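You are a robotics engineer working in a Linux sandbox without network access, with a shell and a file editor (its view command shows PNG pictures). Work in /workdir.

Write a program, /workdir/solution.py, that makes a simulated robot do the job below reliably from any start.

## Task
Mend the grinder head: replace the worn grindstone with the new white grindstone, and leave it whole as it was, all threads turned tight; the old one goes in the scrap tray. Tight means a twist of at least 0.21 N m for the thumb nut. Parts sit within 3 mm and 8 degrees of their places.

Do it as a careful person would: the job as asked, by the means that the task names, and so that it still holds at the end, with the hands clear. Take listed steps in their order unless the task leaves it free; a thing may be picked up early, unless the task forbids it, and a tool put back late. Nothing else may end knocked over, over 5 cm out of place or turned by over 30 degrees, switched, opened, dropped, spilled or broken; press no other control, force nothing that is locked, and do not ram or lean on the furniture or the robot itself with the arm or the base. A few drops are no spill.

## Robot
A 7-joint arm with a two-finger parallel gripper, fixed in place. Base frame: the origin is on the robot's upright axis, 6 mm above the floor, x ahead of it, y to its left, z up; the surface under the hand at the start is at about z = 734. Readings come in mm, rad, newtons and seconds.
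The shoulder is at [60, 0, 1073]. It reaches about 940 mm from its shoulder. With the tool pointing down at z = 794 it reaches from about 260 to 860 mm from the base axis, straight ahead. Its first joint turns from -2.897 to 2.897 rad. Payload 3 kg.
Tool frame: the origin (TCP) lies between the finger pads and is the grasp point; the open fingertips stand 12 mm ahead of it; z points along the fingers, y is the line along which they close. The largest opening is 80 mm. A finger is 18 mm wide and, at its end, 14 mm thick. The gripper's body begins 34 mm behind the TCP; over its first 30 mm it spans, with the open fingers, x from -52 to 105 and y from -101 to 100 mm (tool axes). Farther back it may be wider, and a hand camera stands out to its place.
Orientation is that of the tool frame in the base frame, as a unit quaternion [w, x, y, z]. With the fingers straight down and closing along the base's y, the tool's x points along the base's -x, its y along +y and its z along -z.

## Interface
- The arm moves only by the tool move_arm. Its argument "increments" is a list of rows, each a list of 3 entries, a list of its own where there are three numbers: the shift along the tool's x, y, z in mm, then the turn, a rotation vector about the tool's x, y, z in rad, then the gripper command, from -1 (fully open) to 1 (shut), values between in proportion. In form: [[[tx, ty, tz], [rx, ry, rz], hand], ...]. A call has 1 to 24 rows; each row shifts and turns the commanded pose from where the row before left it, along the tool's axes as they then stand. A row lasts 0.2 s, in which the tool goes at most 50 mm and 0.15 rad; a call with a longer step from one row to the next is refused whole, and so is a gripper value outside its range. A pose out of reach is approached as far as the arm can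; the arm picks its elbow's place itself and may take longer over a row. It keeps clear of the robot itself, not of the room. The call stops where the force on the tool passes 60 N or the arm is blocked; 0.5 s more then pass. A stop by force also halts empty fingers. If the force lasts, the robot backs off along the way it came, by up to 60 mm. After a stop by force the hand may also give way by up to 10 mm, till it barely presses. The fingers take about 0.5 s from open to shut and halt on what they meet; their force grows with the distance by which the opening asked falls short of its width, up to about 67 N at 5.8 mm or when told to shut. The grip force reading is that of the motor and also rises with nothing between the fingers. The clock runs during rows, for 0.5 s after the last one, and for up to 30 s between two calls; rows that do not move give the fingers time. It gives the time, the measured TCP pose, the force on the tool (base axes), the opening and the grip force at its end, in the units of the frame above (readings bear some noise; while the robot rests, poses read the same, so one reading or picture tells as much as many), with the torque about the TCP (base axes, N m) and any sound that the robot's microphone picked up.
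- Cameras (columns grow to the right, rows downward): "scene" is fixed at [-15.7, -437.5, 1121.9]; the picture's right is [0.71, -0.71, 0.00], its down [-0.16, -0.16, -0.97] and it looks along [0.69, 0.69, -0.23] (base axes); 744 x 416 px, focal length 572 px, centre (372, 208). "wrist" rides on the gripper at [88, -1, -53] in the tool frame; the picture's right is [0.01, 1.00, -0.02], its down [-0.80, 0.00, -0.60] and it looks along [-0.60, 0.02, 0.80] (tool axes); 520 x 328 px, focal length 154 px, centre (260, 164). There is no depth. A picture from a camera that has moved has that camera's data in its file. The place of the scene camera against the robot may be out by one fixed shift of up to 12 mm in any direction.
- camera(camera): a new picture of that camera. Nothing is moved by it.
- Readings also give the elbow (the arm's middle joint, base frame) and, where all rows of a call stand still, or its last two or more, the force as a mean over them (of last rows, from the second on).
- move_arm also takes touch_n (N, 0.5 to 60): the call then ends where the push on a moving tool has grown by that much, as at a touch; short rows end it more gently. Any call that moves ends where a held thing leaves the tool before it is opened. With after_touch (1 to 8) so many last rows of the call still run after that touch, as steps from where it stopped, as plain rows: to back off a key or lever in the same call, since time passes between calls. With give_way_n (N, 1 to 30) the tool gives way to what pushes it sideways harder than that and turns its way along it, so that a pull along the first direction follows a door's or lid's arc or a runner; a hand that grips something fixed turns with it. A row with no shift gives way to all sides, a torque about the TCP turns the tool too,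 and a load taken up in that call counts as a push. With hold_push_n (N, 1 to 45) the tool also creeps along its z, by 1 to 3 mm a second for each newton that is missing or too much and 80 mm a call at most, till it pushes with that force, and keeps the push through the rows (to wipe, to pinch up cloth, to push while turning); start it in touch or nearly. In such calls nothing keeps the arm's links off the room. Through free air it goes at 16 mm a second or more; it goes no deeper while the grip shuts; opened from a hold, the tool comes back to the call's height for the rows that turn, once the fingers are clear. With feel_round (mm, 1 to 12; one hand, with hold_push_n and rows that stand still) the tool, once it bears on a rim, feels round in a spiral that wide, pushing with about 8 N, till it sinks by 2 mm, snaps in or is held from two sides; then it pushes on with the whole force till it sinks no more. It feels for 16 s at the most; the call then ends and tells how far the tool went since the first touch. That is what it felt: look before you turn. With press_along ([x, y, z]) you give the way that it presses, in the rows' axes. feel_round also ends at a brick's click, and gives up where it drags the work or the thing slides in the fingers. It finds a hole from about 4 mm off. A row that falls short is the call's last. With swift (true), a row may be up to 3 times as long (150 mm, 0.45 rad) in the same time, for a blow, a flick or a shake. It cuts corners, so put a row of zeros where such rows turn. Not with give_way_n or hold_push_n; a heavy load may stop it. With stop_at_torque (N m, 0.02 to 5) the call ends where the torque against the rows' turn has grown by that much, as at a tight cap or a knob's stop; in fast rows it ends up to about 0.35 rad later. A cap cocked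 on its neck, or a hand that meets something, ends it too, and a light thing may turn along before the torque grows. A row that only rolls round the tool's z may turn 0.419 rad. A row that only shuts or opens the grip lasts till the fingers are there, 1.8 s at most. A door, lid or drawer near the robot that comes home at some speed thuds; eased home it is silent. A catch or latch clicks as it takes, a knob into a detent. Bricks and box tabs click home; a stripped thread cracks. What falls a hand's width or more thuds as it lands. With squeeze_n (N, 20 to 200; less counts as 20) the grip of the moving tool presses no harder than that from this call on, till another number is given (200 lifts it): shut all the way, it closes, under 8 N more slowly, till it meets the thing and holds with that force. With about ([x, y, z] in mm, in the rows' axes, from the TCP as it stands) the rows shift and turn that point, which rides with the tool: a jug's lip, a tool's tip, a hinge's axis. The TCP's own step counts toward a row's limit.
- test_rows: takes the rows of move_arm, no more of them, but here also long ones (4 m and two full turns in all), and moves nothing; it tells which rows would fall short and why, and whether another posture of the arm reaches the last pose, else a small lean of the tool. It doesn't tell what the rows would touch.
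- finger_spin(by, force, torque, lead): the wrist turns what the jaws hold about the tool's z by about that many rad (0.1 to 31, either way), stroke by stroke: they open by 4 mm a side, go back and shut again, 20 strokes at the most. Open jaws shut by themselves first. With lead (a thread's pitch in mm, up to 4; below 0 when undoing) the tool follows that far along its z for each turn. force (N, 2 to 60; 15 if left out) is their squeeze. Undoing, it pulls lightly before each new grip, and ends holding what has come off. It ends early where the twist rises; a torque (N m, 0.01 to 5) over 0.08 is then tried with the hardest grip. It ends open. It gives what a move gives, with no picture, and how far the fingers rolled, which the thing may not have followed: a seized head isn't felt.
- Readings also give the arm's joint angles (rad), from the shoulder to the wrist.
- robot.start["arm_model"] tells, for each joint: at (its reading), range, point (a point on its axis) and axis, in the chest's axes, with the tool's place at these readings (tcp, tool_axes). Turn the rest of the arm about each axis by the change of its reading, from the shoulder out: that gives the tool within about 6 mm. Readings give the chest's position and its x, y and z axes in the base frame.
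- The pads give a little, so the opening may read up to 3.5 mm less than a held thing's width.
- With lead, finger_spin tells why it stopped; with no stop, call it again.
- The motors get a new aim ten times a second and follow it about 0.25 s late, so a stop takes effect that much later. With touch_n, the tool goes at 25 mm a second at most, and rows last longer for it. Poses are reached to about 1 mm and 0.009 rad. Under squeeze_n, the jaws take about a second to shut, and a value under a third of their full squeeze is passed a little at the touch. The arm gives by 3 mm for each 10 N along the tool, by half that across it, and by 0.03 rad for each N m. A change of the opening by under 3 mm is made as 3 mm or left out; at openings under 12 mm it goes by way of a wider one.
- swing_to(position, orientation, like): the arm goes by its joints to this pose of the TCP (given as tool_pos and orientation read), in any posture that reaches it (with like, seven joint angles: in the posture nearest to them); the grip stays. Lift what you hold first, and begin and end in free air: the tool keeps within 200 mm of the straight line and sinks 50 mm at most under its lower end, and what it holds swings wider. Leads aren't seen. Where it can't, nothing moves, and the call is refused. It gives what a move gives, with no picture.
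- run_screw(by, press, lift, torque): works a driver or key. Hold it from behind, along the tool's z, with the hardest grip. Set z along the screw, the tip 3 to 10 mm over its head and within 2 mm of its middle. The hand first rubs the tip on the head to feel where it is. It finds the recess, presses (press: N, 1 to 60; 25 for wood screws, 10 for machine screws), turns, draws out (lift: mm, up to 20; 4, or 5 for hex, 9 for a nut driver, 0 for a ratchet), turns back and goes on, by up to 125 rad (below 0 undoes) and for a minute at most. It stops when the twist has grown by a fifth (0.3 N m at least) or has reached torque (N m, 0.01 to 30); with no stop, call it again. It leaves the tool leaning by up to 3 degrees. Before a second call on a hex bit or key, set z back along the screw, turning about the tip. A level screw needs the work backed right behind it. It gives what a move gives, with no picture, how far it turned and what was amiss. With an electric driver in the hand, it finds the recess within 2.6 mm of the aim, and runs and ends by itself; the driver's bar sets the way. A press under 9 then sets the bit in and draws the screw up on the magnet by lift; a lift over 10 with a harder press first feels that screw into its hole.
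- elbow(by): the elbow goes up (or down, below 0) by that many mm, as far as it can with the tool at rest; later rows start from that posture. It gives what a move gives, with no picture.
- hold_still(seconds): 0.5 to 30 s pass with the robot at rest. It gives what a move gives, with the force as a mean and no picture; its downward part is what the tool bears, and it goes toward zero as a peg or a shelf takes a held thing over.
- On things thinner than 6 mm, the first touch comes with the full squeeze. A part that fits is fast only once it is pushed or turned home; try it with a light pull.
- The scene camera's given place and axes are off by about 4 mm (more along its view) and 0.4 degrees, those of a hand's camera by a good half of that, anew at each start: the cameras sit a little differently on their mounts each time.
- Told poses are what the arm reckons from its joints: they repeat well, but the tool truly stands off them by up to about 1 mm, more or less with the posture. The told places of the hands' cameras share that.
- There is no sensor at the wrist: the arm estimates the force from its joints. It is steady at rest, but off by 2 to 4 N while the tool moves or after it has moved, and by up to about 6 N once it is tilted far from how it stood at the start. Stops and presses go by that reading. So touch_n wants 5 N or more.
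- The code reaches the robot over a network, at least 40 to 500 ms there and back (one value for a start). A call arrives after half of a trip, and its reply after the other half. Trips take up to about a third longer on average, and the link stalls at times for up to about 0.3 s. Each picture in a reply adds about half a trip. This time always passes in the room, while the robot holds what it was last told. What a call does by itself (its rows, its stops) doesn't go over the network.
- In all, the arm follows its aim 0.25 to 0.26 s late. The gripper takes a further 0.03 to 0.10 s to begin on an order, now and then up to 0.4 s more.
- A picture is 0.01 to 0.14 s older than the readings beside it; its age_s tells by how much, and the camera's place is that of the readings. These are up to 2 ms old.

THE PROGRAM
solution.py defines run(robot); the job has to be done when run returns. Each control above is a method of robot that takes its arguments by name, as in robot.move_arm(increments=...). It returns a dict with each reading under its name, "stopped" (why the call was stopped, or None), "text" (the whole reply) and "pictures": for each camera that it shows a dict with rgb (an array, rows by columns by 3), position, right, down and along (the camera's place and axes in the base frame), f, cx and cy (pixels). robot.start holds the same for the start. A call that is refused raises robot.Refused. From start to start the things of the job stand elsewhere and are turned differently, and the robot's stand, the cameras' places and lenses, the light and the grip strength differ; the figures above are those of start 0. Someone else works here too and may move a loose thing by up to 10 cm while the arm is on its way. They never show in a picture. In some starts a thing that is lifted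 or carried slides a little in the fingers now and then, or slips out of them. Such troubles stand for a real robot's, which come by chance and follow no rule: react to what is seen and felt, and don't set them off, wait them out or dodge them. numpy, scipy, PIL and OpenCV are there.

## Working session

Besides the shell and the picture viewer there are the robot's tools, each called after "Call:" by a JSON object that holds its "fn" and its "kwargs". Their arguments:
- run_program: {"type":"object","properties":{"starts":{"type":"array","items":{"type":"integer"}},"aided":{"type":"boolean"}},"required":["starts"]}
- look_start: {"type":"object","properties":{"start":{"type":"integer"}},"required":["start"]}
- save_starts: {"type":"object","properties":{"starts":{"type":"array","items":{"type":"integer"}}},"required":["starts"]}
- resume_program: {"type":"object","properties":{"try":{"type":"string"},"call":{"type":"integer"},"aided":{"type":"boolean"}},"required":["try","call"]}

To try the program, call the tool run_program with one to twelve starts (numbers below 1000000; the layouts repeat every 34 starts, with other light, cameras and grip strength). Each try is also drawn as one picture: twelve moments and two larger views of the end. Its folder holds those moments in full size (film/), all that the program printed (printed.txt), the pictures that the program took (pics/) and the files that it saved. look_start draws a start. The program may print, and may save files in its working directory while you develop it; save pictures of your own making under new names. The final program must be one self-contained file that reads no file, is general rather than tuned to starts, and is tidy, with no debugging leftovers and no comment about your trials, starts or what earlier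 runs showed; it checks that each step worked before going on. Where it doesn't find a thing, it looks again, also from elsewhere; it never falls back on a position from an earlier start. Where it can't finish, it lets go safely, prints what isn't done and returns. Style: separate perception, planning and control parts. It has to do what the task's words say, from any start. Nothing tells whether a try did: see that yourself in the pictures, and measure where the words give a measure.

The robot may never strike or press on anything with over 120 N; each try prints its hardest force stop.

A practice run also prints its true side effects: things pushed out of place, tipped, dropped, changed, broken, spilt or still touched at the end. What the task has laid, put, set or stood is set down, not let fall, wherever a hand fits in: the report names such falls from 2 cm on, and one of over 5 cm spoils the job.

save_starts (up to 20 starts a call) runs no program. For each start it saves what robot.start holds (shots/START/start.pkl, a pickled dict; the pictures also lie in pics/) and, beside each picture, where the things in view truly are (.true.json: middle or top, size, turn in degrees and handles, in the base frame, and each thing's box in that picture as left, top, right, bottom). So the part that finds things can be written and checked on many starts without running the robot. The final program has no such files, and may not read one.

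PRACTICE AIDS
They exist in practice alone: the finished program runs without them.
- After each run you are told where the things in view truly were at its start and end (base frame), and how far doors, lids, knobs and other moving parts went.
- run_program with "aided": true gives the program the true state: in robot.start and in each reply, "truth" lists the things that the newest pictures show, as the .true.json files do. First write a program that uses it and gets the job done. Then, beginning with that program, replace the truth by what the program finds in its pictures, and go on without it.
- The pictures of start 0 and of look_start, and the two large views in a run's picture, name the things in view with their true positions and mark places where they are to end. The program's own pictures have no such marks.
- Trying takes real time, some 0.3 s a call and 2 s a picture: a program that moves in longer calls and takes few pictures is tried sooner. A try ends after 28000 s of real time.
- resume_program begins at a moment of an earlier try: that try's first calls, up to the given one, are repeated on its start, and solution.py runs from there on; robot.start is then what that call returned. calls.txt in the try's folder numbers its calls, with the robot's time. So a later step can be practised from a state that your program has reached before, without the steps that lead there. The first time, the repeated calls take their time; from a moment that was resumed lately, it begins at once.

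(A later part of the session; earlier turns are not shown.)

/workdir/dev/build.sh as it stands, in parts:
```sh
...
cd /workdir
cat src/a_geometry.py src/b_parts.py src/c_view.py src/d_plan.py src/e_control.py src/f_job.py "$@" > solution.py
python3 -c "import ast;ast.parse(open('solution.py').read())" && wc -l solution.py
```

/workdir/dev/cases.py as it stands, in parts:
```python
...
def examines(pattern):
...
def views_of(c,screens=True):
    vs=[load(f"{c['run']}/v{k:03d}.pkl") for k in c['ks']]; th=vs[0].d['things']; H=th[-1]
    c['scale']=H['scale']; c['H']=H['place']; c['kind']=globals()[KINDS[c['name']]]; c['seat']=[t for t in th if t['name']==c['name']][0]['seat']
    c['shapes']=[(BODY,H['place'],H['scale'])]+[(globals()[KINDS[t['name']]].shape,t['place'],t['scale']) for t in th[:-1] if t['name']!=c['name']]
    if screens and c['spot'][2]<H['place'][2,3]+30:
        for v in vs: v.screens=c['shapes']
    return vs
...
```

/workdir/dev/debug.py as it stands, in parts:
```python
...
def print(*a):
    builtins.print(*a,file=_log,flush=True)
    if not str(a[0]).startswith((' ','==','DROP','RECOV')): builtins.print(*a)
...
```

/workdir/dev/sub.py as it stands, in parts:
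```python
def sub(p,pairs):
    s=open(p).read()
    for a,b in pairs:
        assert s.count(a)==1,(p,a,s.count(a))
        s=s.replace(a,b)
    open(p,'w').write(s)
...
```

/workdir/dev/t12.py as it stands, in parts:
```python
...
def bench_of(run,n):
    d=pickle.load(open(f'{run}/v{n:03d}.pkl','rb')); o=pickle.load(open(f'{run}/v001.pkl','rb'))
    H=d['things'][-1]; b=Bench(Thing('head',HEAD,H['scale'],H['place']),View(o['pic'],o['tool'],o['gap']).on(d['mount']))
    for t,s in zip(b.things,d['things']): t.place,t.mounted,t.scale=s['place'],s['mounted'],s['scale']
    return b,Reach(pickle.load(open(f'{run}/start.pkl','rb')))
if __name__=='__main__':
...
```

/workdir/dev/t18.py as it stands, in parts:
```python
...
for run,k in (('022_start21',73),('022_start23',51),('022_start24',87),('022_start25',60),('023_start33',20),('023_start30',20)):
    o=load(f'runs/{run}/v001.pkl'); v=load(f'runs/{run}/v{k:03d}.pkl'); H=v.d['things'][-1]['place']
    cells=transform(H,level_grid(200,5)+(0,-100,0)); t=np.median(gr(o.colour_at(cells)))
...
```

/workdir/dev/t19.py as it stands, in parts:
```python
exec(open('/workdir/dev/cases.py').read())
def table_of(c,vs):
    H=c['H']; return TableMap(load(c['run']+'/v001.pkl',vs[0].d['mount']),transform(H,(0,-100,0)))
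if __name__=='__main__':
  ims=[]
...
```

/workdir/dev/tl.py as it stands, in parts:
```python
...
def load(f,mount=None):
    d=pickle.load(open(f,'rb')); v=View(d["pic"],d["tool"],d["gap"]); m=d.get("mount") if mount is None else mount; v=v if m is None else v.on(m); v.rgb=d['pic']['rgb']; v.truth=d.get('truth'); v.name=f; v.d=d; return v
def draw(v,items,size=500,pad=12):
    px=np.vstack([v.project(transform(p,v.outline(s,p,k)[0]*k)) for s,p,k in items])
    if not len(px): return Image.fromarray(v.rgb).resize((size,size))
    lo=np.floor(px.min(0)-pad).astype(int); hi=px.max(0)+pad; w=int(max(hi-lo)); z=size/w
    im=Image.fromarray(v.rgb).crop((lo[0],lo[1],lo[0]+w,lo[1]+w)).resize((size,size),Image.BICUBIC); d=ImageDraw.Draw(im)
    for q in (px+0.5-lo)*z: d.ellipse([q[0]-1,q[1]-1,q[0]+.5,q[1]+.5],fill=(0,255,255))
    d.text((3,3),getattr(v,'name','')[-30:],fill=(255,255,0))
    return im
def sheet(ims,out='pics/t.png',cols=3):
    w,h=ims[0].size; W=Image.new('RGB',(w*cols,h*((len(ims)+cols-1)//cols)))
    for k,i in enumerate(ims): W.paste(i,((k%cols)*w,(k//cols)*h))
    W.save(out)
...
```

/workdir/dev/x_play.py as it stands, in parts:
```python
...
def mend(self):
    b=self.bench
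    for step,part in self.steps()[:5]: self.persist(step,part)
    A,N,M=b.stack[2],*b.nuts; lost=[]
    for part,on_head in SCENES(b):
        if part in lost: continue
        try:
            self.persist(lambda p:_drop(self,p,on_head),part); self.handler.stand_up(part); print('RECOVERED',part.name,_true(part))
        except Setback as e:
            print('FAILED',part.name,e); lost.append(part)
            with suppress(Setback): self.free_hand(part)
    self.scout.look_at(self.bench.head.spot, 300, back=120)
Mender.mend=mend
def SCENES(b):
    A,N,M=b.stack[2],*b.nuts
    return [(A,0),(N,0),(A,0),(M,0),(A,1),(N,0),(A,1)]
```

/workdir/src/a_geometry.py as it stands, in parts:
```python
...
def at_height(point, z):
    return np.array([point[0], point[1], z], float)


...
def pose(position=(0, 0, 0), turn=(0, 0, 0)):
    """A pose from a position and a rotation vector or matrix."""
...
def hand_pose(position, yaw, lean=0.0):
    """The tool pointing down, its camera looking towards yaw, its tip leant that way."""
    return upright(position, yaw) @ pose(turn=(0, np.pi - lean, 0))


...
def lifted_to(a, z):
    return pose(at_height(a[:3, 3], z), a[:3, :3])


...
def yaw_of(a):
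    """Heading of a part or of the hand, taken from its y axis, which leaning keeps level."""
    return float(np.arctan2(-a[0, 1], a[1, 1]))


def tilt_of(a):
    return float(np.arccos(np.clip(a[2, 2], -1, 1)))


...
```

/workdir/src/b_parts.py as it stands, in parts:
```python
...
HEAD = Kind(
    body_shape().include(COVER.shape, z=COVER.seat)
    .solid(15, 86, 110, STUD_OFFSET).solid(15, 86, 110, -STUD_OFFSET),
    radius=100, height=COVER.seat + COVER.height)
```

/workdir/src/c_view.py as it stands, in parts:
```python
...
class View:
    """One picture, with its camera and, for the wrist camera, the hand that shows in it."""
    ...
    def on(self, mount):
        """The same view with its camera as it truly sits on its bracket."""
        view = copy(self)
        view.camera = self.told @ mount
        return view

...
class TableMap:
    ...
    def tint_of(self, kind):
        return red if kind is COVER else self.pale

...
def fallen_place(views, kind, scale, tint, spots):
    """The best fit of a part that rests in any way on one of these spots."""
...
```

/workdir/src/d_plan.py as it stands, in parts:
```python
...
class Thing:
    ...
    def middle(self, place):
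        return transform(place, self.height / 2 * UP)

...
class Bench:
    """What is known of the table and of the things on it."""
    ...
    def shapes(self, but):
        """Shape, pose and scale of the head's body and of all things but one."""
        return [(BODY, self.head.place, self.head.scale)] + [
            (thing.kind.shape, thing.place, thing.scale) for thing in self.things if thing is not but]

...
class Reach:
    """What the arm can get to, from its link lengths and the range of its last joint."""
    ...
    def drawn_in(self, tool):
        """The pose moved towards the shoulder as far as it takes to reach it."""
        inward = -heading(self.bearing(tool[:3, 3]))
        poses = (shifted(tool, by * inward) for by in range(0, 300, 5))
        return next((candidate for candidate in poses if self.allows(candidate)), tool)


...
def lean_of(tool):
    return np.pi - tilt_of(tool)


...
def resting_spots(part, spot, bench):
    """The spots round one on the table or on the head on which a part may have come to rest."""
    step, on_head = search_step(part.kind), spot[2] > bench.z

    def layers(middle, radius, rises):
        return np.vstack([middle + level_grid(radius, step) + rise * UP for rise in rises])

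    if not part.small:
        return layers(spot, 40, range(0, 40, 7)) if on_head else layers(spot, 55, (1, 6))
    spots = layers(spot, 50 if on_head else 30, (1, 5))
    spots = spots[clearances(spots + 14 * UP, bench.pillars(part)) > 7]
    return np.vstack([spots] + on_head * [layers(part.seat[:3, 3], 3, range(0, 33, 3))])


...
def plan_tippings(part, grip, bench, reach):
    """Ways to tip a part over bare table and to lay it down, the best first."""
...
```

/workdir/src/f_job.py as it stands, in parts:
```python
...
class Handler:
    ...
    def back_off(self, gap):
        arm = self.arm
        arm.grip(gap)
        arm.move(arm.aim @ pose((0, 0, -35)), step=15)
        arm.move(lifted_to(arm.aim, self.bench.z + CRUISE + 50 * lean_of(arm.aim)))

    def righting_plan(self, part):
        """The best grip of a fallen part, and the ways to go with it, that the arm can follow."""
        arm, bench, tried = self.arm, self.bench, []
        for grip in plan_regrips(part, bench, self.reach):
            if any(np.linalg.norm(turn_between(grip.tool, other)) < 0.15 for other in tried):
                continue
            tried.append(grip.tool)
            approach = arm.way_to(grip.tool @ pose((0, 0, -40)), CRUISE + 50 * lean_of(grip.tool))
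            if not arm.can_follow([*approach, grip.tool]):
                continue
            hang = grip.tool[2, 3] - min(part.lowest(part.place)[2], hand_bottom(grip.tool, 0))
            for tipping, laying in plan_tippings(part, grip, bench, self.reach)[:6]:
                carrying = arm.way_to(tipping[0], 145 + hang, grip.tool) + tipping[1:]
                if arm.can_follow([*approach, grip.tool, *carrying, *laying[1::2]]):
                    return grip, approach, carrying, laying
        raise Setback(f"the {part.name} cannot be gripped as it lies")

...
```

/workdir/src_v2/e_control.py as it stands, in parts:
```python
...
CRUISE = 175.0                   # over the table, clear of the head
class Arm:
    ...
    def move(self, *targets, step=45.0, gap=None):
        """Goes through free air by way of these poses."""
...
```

```bash
cd /workdir && grep -m1 -B8 -A6 SETBACK runs/024_start24/log.txt | cut -c1-330; echo; grep -m1 -B4 -A8 SETBACK runs/024_start25/log.txt | cut -c1-330; echo;  grep -m1 -B8 -A3 SETBACK runs/024_start33/log.txt | cut -c1-330; grep DROP runs/024*/log.txt
```

```text
  #147 t307.6 pick_from_table n2 p[169.2, 533.5, 777.6] y49.8 l29 F[0.3, 0.0, -3.6] Mz-0.2 g26.5/38.4 
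  #148 t311.9  n17 p[406.8, 563.5, 843.0] y52.9 l33 F[0.7, -1.1, 0.5] Mz-0.01 g26.5/38.7 
  #149 t313.1  n1 p[406.1, 563.6, 842.2] y52.9 l33 F[0.1, -0.3, -0.2] Mz0.1 g80.0/0.1 
DROP auger [ 52. -90.  70.] 62
== back_off() call 149
  #150 t313.9 back_off n1 p[406.2, 563.6, 842.2] y52.9 l33 F[0.1, -0.3, -0.2] Mz0.12 g80.0/0.0 
  #151 t315.1 back_off n3 p[417.6, 578.8, 872.3] y52.8 l33 F[0.6, -0.6, 0.5] Mz-0.02 g80.0/0.1 
  #152 t316.2 back_off n2 p[417.0, 577.3, 895.6] y52.9 l33 F[0.4, -0.3, -0.3] Mz0.18 g80.0/0.1 out of reach, approached as far as the arm can: row 1 (row 1: the arm is stretched; short by 12.0 mm and 0.0 rad)
!! SETBACK back_off() the arm was stopped on its way
== free_hand(auger) call 152
== back_off() call 152
  #153 t317.3 back_off n1 p[416.9, 577.4, 895.3] y53.0 l33 F[0.4, -0.1, -0.2] Mz0.16 g80.0/0.0 
  #154 t318.1 back_off n3 p[416.7, 577.3, 896.3] y53.0 l33 F[-0.5, -0.4, -0.5] Mz0.2 g80.0/0.0 out of reach, approached as far as the arm can: row 1 (row 1: the arm is stretched; short by 11.0 mm and 0.0 rad)
!! SETBACK back_off() the arm was stopped on its way
== free_hand(auger) call 154

  #116 t255.9 shut_on n2 p[579.9, 495.2, 852.1] y41.7 l0 F[0.2, 0.6, 0.9] Mz0.15 g54.6/46.6 
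  #117 t258.3 draw_off n9 p[579.1, 495.4, 894.8] y41.7 l0 F[-0.9, -0.1, -0.4] Mz-0.02 g55.0/0.2 
== park(cover) call 117
  #118 t259.0 carry n15 p[579.2, 495.7, 897.0] y41.7 l0 F[0.4, -0.2, -0.2] Mz-0.04 g0.0/34.0 stopped in row 1: the held thing left the tool; the commanded pose is now the measured one
!! SETBACK carry(cover) the arm was stopped on its way
== free_hand(cover) call 118
== back_off() call 118
  #119 t260.2 back_off n1 p[579.2, 495.6, 896.8] y41.7 l0 F[0.6, -0.1, -0.5] Mz-0.03 g71.2/0.1 
  #120 t261.4 back_off n3 p[579.5, 494.9, 932.3] y41.7 l0 F[-0.8, 0.5, 0.2] Mz0.03 g71.2/0.0 
  #121 t262.2 back_off n1 p[578.9, 496.0, 918.5] y41.7 l0 F[1.0, -0.1, 1.1] Mz0.17 g71.2/0.0 
== stand_up(cover) call 121
== track_down(cover) call 121
  #122 t264.2 track_down n6 p[435.4, 361.6, 1059.2] y43.5 l0 F[-0.2, 0.4, 0.0] Mz0.04 g80.0/0.2 

  #112 t266.3 home_in n6 p[301.6, 414.5, 877.8] y59.7 l0 F[0.3, -2.4, 1.1] Mz0.16 g45.6/0.0 
  #113 picture v015 ['home_in']
   sightings [(0.76, 279, 375), (0.49, 346, 489), (0.3, 194, 473)]
   spot auger True [279.05 374.96 742.3 ] yaw -37.1 tilt 0.0 moved 0.5
     T feed auger [279.0, 375.0, 760.0] -39.0 0 [742.0, 778.0]
== reach_round(auger) call 113
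  #114 t271.1 reach_round n9 p[278.0, 374.0, 802.0] y50.7 l29 F[0.3, -2.3, 2.5] Mz0.08 g45.6/0.1 
  #115 t272.8 reach_round n7 p[279.2, 375.6, 786.3] y50.9 l28 F[1.6, -1.7, 3.2] Mz0.21 g45.6/0.0 out of reach, approached as far as the arm can: row 5 (row 5: joint 3, 6 at its end (1 is at the shoulder); short by 6.0 mm and 0.017 rad)
!! SETBACK reach_round(auger) the fingers met something at the auger
== free_hand(auger) call 115
== back_off() call 115
  #116 t273.8 back_off n1 p[279.2, 375.6, 786.4] y50.9 l28 F[1.6, -1.8, 3.2] Mz0.23 g45.6/0.0 
runs/024_start24/log.txt:DROP auger [ 52. -90.  70.] 62
runs/024_start24/log.txt:DROP left thumb nut [ -33. -117.   70.] 50
runs/024_start25/log.txt:DROP auger [ -31. -151.   70.] 50
runs/024_start26/log.txt:DROP auger [ 76. -95.  70.] 47
```

```bash
cd /workdir && python3 -c "
import pickle
s=pickle.load(open('runs/024_start33/start.pkl','rb')); print(s['arm_model']['range'], s['joint angles'], s['tool_pos'], s['elbow'])"; ls runs/024_start33 | grep -v pkl; sed -n 110,116p runs/024_start33/calls.txt | cut -c1-300; grep -c "out of reach" runs/02[1-3]*/log.txt; grep -h "out of reach" runs/02[12]*/log.txt | grep -v test | cut -c1-260 | head
```

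```text
[[-2.86234, 2.86234], [-1.72788, 1.72788], [-2.86234, 2.86234], [0.10472, 3.03687], [-2.86234, 2.86234], [-0.57596, 3.12414], [-3.64774, 2.07694]] [0.948, -0.22, 0.745, 2.283, 0.176, 1.028, 1.588] [-14.5, 483.6, 1059.1] [9.0, 25.1, 1394.8]
calls.txt
film
film.png
log.txt
pics
printed.txt
solution.py
110 263.1 s move_arm
111 264.3 s move_arm
112 266.3 s move_arm
113 266.5 s camera
114 271.1 s move_arm
115 272.8 s move_arm
116 273.8 s move_arm
runs/021_start19/log.txt:0
runs/021_start20/log.txt:0
runs/021_start21/log.txt:0
runs/021_start22/log.txt:0
runs/022_start21/log.txt:0
runs/022_start23/log.txt:0
runs/022_start24/log.txt:0
runs/022_start25/log.txt:0
runs/023_start26/log.txt:3
runs/023_start27/log.txt:0
runs/023_start28/log.txt:0
runs/023_start29/log.txt:0
runs/023_start30/log.txt:0
runs/023_start31/log.txt:0
runs/023_start32/log.txt:0
runs/023_start33/log.txt:0
```

View /workdir/runs/024_start33/film.png

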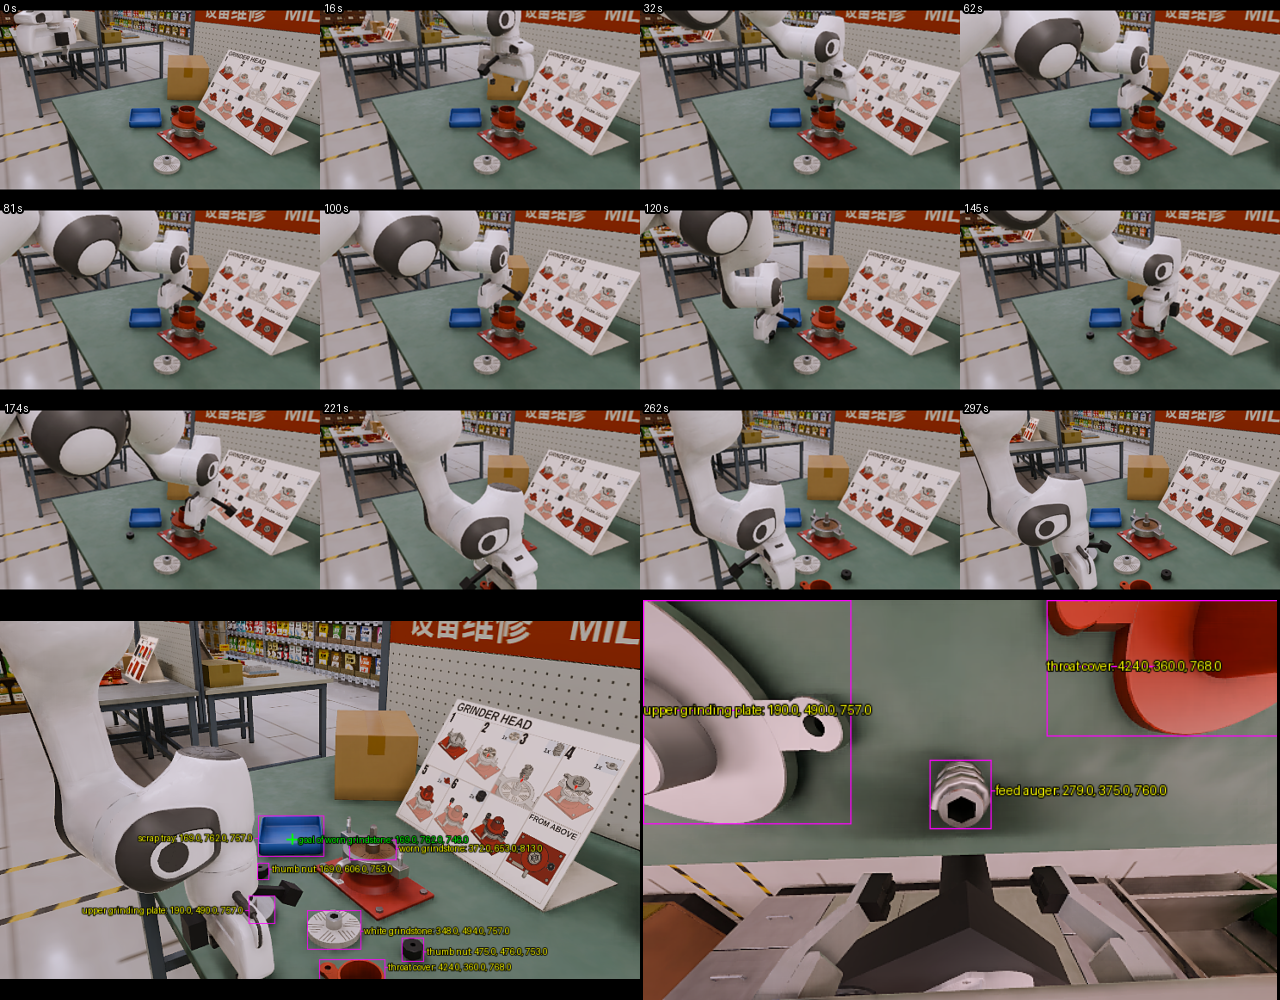

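```bash
cd /workdir && cat > /tmp/e.py <<'EOF'
exec(open('/workdir/dev/sub.py').read())
sub('src/d_plan.py',[("    return np.vstack([spots] + on_head * [layers(part.seat[:3, 3], 3, range(0, 33, 3))])","    return np.vstack([spots, layers(part.seat[:3, 3], 3, range(0, 33, 3))]) if on_head else spots")])
sub('src/f_job.py',[('''        arm.move(arm.aim @ pose((0, 0, -35)), step=15)
        arm.move(lifted_to(arm.aim, self.bench.z + CRUISE + 50 * lean_of(arm.aim)))
''','''        with suppress(Setback):
            arm.move(arm.aim @ pose((0, 0, -35)), step=15)
        clear = at_height(arm.aim[:3, 3], max(arm.height, self.bench.z + CRUISE))
        arm.move(self.reach.drawn_in(hand_pose(clear, yaw_of(arm.aim))))
'''),("plan_tippings(part, grip, bench, self.reach)[:6]","plan_tippings(part, grip, bench, self.reach)")])
EOF
python3 /tmp/e.py; cat > dev/t21.py <<'EOF'
# replays examines offline with the current sources
exec(open('/workdir/dev/cases.py').read())
exec(open('/workdir/src/d_plan.py').read())
def bench_of(run,n):
    d=pickle.load(open(f'{run}/v{n:03d}.pkl','rb')); o=pickle.load(open(f'{run}/v001.pkl','rb'))
    H=d['things'][-1]; b=Bench(Thing('head',HEAD,H['scale'],H['place']),View(o['pic'],o['tool'],o['gap']).on(d['mount']))
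    for t,s in zip(b.things,d['things']): t.place,t.mounted,t.scale=s['place'],s['mounted'],s['scale']
    return b,Reach(pickle.load(open(f'{run}/start.pkl','rb')))
def replay(c):
    b,reach=bench_of(c['run'],c['ks'][0]); part=[t for t in b.things if t.name==c['name']][0]
    spot=c['spot'] if c['spot'][2]>b.z+5 else at_height(c['spot'],b.z)
    vs=[load(f"{c['run']}/v{k:03d}.pkl") for k in c['ks']]
    for v in vs: v.screens=b.shapes(part) if spot[2]<=b.z else []
    t0=time.time(); f=fallen_place(vs,part.kind,part.scale,b.table.tint_of(part.kind),resting_spots(part,spot,b))
    print(c['run'][5:],c['name'],c['ks'][0],'old',c['q'],'new',round(f.quality,2),part.middle(f.place).round(),round(np.degrees(tilt_of(f.place))),c['true'],round(time.time()-t0),flush=True)
    return vs,part,f,b,reach
if __name__=='__main__':
    ims=[]; want=eval(sys.argv[2])
    for c in examines(sys.argv[1]):
        if want(c) if callable(want) else (int(c['run'].split('start')[1]),c['ks'][0]) in want:
            vs,part,f,_,_=replay(c); ims+=[draw(v,[(part.kind.fallen,f.place,f.scale)],260,6) for v in vs[:2]]
    sheet(ims,cols=6)
EOF
python3 dev/t21.py 'runs/022*' '[(23,51),(24,87),(21,73),(23,13),(24,53),(23,33)]' && dev/build.sh dev/debug.py dev/x_play.py
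```

```text
022_start21 auger 73 old 0.25 new 0.21 [582. 530. 831.] 126 ([554.0, 554.0, 816.0], 74) 33
022_start23 left thumb nut 13 old 0.74 new 0.72 [436. 641. 848.] 0 ([436.0, 641.0, 847.0], 0) 14
022_start23 cover 33 old 0.64 new 0.64 [495. 592. 860.] 16 ([494.0, 592.0, 860.0], 16) 34
022_start23 auger 51 old 0.24 new 0.31 [370. 550. 762.] 90 ([369.0, 550.0, 759.0], 90) 16
022_start24 auger 53 old 0.65 new 0.58 [419. 660. 836.] 1 ([419.0, 660.0, 835.0], 0) 38
022_start24 auger 87 old 0.27 new 0.23 [223. 603. 763.] 156 ([227.0, 604.0, 752.0], 90) 17
2111 solution.py
```

Call:
{"fn": "run_program", "kwargs": {"starts": [26,24,25,33], "aided": true}}

```text
start 26: the program ran to its end; ended at 1553 s after 494 calls; force stops 0; side effects: none; picture: runs/025_start26/film.png
truly, at the start (base frame, mm): white grindstone middle [506.0, 463.0, 749.0], turned -173.0 degrees; upper grinding plate middle [425.0, 651.0, 815.0], turned -40.0 degrees; throat cover middle [425.0, 651.0, 837.0], turned -40.0 degrees; thumb nut middle [371.0, 696.0, 831.0], turned 93.0 degrees; thumb nut middle [478.0, 605.0, 831.0], turned 89.0 degrees; millhead scrap top [214.0, 781.0, 739.0], turned -56.0 degrees
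truly, at the end (base frame, mm): white grindstone middle [506.0, 463.0, 749.0], turned -173.0 degrees; feed auger middle [541.0, 305.0, 752.0], turned 168.0 degrees; upper grinding plate middle [99.0, 625.0, 749.0], turned -40.0 degrees; throat cover middle [279.0, 500.0, 759.0], turned -41.0 degrees; thumb nut middle [387.0, 379.0, 745.0], turned -90.0 degrees; thumb nut middle [316.0, 606.0, 745.0], turned 34.0 degrees; worn grindstone middle [425.0, 651.0, 802.0], turned -40.0 degrees; millhead scrap top [214.0, 781.0, 739.0], turned -56.0 degrees; scrap tray middle [214.0, 781.0, 749.0], turned -56.0 degrees; leaflet middle [554.0, 848.0, 874.0], turned -51.0 degrees

start 24: the program ran to its end; ended at 1669 s after 660 calls; force stops 0; side effects: none; picture: runs/025_start24/film.png
truly, at the start (base frame, mm): white grindstone middle [526.0, 472.0, 753.0], turned -124.0 degrees; upper grinding plate middle [419.0, 660.0, 817.0], turned -40.0 degrees; throat cover middle [419.0, 660.0, 839.0], turned -40.0 degrees; thumb nut middle [366.0, 704.0, 832.0], turned -40.0 degrees; thumb nut middle [472.0, 616.0, 834.0], turned -130.0 degrees; millhead scrap top [214.0, 738.0, 743.0], turned -7.0 degrees
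truly, at the end (base frame, mm): white grindstone middle [526.0, 472.0, 753.0], turned -124.0 degrees; feed auger middle [260.0, 507.0, 759.0], turned -124.0 degrees; upper grinding plate middle [465.0, 343.0, 753.0], turned -40.0 degrees; throat cover middle [305.0, 489.0, 763.0], turned -39.0 degrees; thumb nut middle [166.0, 502.0, 753.0], turned -14.0 degrees; thumb nut middle [119.0, 564.0, 749.0], turned 135.0 degrees; worn grindstone middle [419.0, 660.0, 805.0], turned -40.0 degrees; millhead scrap top [214.0, 738.0, 743.0], turned -7.0 degrees; scrap tray middle [214.0, 738.0, 754.0], turned -7.0 degrees
!! SETBACK shut_on(auger) the auger is not between the jaws
!! SETBACK stand_up(left thumb nut) the left thumb nut could not be stood up
FAILED left thumb nut the left thumb nut could not be stood up
!! SETBACK carry(auger) the arm was stopped on its way
!! SETBACK carry(auger) the arm was stopped on its way
!! SETBACK carry(auger) the arm was stopped on its way
!! SETBACK back_off() the arm was stopped on its way
!! SETBACK back_off() the arm was stopped on its way
!! SETBACK back_off() the arm was stopped on its way
!! SETBACK back_off() the arm was stopped on its way
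!! SETBACK examine(auger) the arm was stopped on its way
FAILED auger the arm was stopped on its way
Traceback (most recent call last):
  File "solution.py", line 2077, in run
    try: _run(SPY)
         ~~~~^^^^^
  File "solution.py", line 1965, in run
    return Mender(scout).mend()
           ~~~~~~~~~~~~~~~~~~^^
  File "solution.py", line 2107, in mend
    self.scout.look_at(self.bench.head.spot, 300, back=120)
    ~~~~~~~~~~~~~~~~~~^^^^^^^^^^^^^^^^^^^^^^^^^^^^^^^^^^^^^
  File "solution.py", line 1419, in look_at
    arm.travel(self.reach.drawn_in(hand_pose(position, yaw)), gap)
    ~~~~~~~~~~^^^^^^^^^^^^^^^^^^^^^^^^^^^^^^^^^^^^^^^^^^^^^^^^^^^^
  File "solution.py", line 1345, in travel
    self.move(*self.way_to(target, cruise), gap=gap, step=step)
    ~~~~~~~~~^^^^^^^^^^^^^^^^^^^^^^^^^^^^^^^^^^^^^^^^^^^^^^^^^^
  File "solution.py", line 1335, in move
    raise Setback("the arm was stopped on its way")
<run_path>.Setback: the arm was stopped on its way

start 25: the program ran to its end; ended at 2073 s after 722 calls; force stops 0; side effects: none; picture: runs/025_start25/film.png
truly, at the start (base frame, mm): white grindstone middle [659.0, 300.0, 757.0], turned -82.0 degrees; feed auger middle [580.0, 495.0, 839.0], turned -48.0 degrees; upper grinding plate middle [580.0, 495.0, 821.0], turned -48.0 degrees; throat cover middle [580.0, 495.0, 843.0], turned -48.0 degrees; thumb nut middle [534.0, 546.0, 838.0], turned 60.0 degrees; thumb nut middle [626.0, 444.0, 837.0], turned -144.0 degrees; millhead scrap top [380.0, 514.0, 747.0], turned -40.0 degrees; scrap tray middle [380.0, 514.0, 759.0], turned -40.0 degrees
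truly, at the end (base frame, mm): white grindstone middle [659.0, 300.0, 757.0], turned -82.0 degrees; feed auger middle [540.0, 270.0, 760.0], turned -128.0 degrees; upper grinding plate middle [247.0, 660.0, 757.0], turned -48.0 degrees; throat cover middle [555.0, 172.0, 767.0], turned -48.0 degrees; thumb nut middle [376.0, 251.0, 762.0], turned -71.0 degrees; thumb nut middle [571.0, 256.0, 757.0], turned 42.0 degrees; worn grindstone middle [580.0, 494.0, 809.0], turned -48.0 degrees; millhead scrap top [374.0, 298.0, 747.0], turned 82.0 degrees; scrap tray middle [374.0, 298.0, 759.0], turned 82.0 degrees
!! SETBACK stand_up(left thumb nut) the left thumb nut could not be stood up
FAILED left thumb nut the left thumb nut could not be stood up
!! SETBACK home_in(auger) the auger does not stand where it was left
!! SETBACK reach_round(auger) the fingers met something at the auger
!! SETBACK home_in(auger) the auger does not stand where it was left
!! SETBACK home_in(auger) the auger does not stand where it was left
!! SETBACK home_in(auger) the auger does not stand where it was left
!! SETBACK home_in(auger) the auger does not stand where it was left
FAILED auger the auger does not stand where it was left
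!! SETBACK tip_up(right thumb nut) the arm was stopped on its way
FAILED right thumb nut the arm was stopped on its way
!! SETBACK carry(right thumb nut) the arm was stopped on its way
!! SETBACK set_down(right thumb nut) something is in the way of the right thumb nut
!! SETBACK carry(right thumb nut) the arm was stopped on its way

start 33: the program ran to its end; ended at 1482 s after 500 calls; force stops 2, the hardest at 97 N; side effects: none; picture: runs/025_start33/film.png
truly, at the start (base frame, mm): white grindstone middle [348.0, 494.0, 757.0], turned 135.0 degrees; feed auger middle [372.0, 653.0, 846.0], turned -39.0 degrees; upper grinding plate middle [372.0, 653.0, 826.0], turned -39.0 degrees; throat cover middle [372.0, 653.0, 850.0], turned -39.0 degrees; thumb nut middle [315.0, 699.0, 845.0], turned -133.0 degrees; thumb nut middle [429.0, 606.0, 845.0], turned 177.0 degrees; millhead scrap top [169.0, 762.0, 746.0], turned -69.0 degrees
truly, at the end (base frame, mm): white grindstone middle [349.0, 493.0, 757.0], turned 115.0 degrees; feed auger middle [319.0, 586.0, 756.0], turned 110.0 degrees; upper grinding plate middle [431.0, 361.0, 757.0], turned -39.0 degrees; throat cover middle [190.0, 491.0, 768.0], turned -39.0 degrees; thumb nut middle [87.0, 521.0, 757.0], turned 132.0 degrees; thumb nut middle [235.0, 514.0, 761.0], turned 16.0 degrees; worn grindstone middle [372.0, 653.0, 813.0], turned -39.0 degrees; millhead scrap top [169.0, 762.0, 746.0], turned -69.0 degrees; scrap tray middle [169.0, 762.0, 757.0], turned -69.0 degrees
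!! SETBACK tip_up(auger) the arm was stopped on its way
FAILED auger the arm was stopped on its way
!! SETBACK tip_up(left thumb nut) the arm was stopped on its way
FAILED left thumb nut the arm was stopped on its way
```

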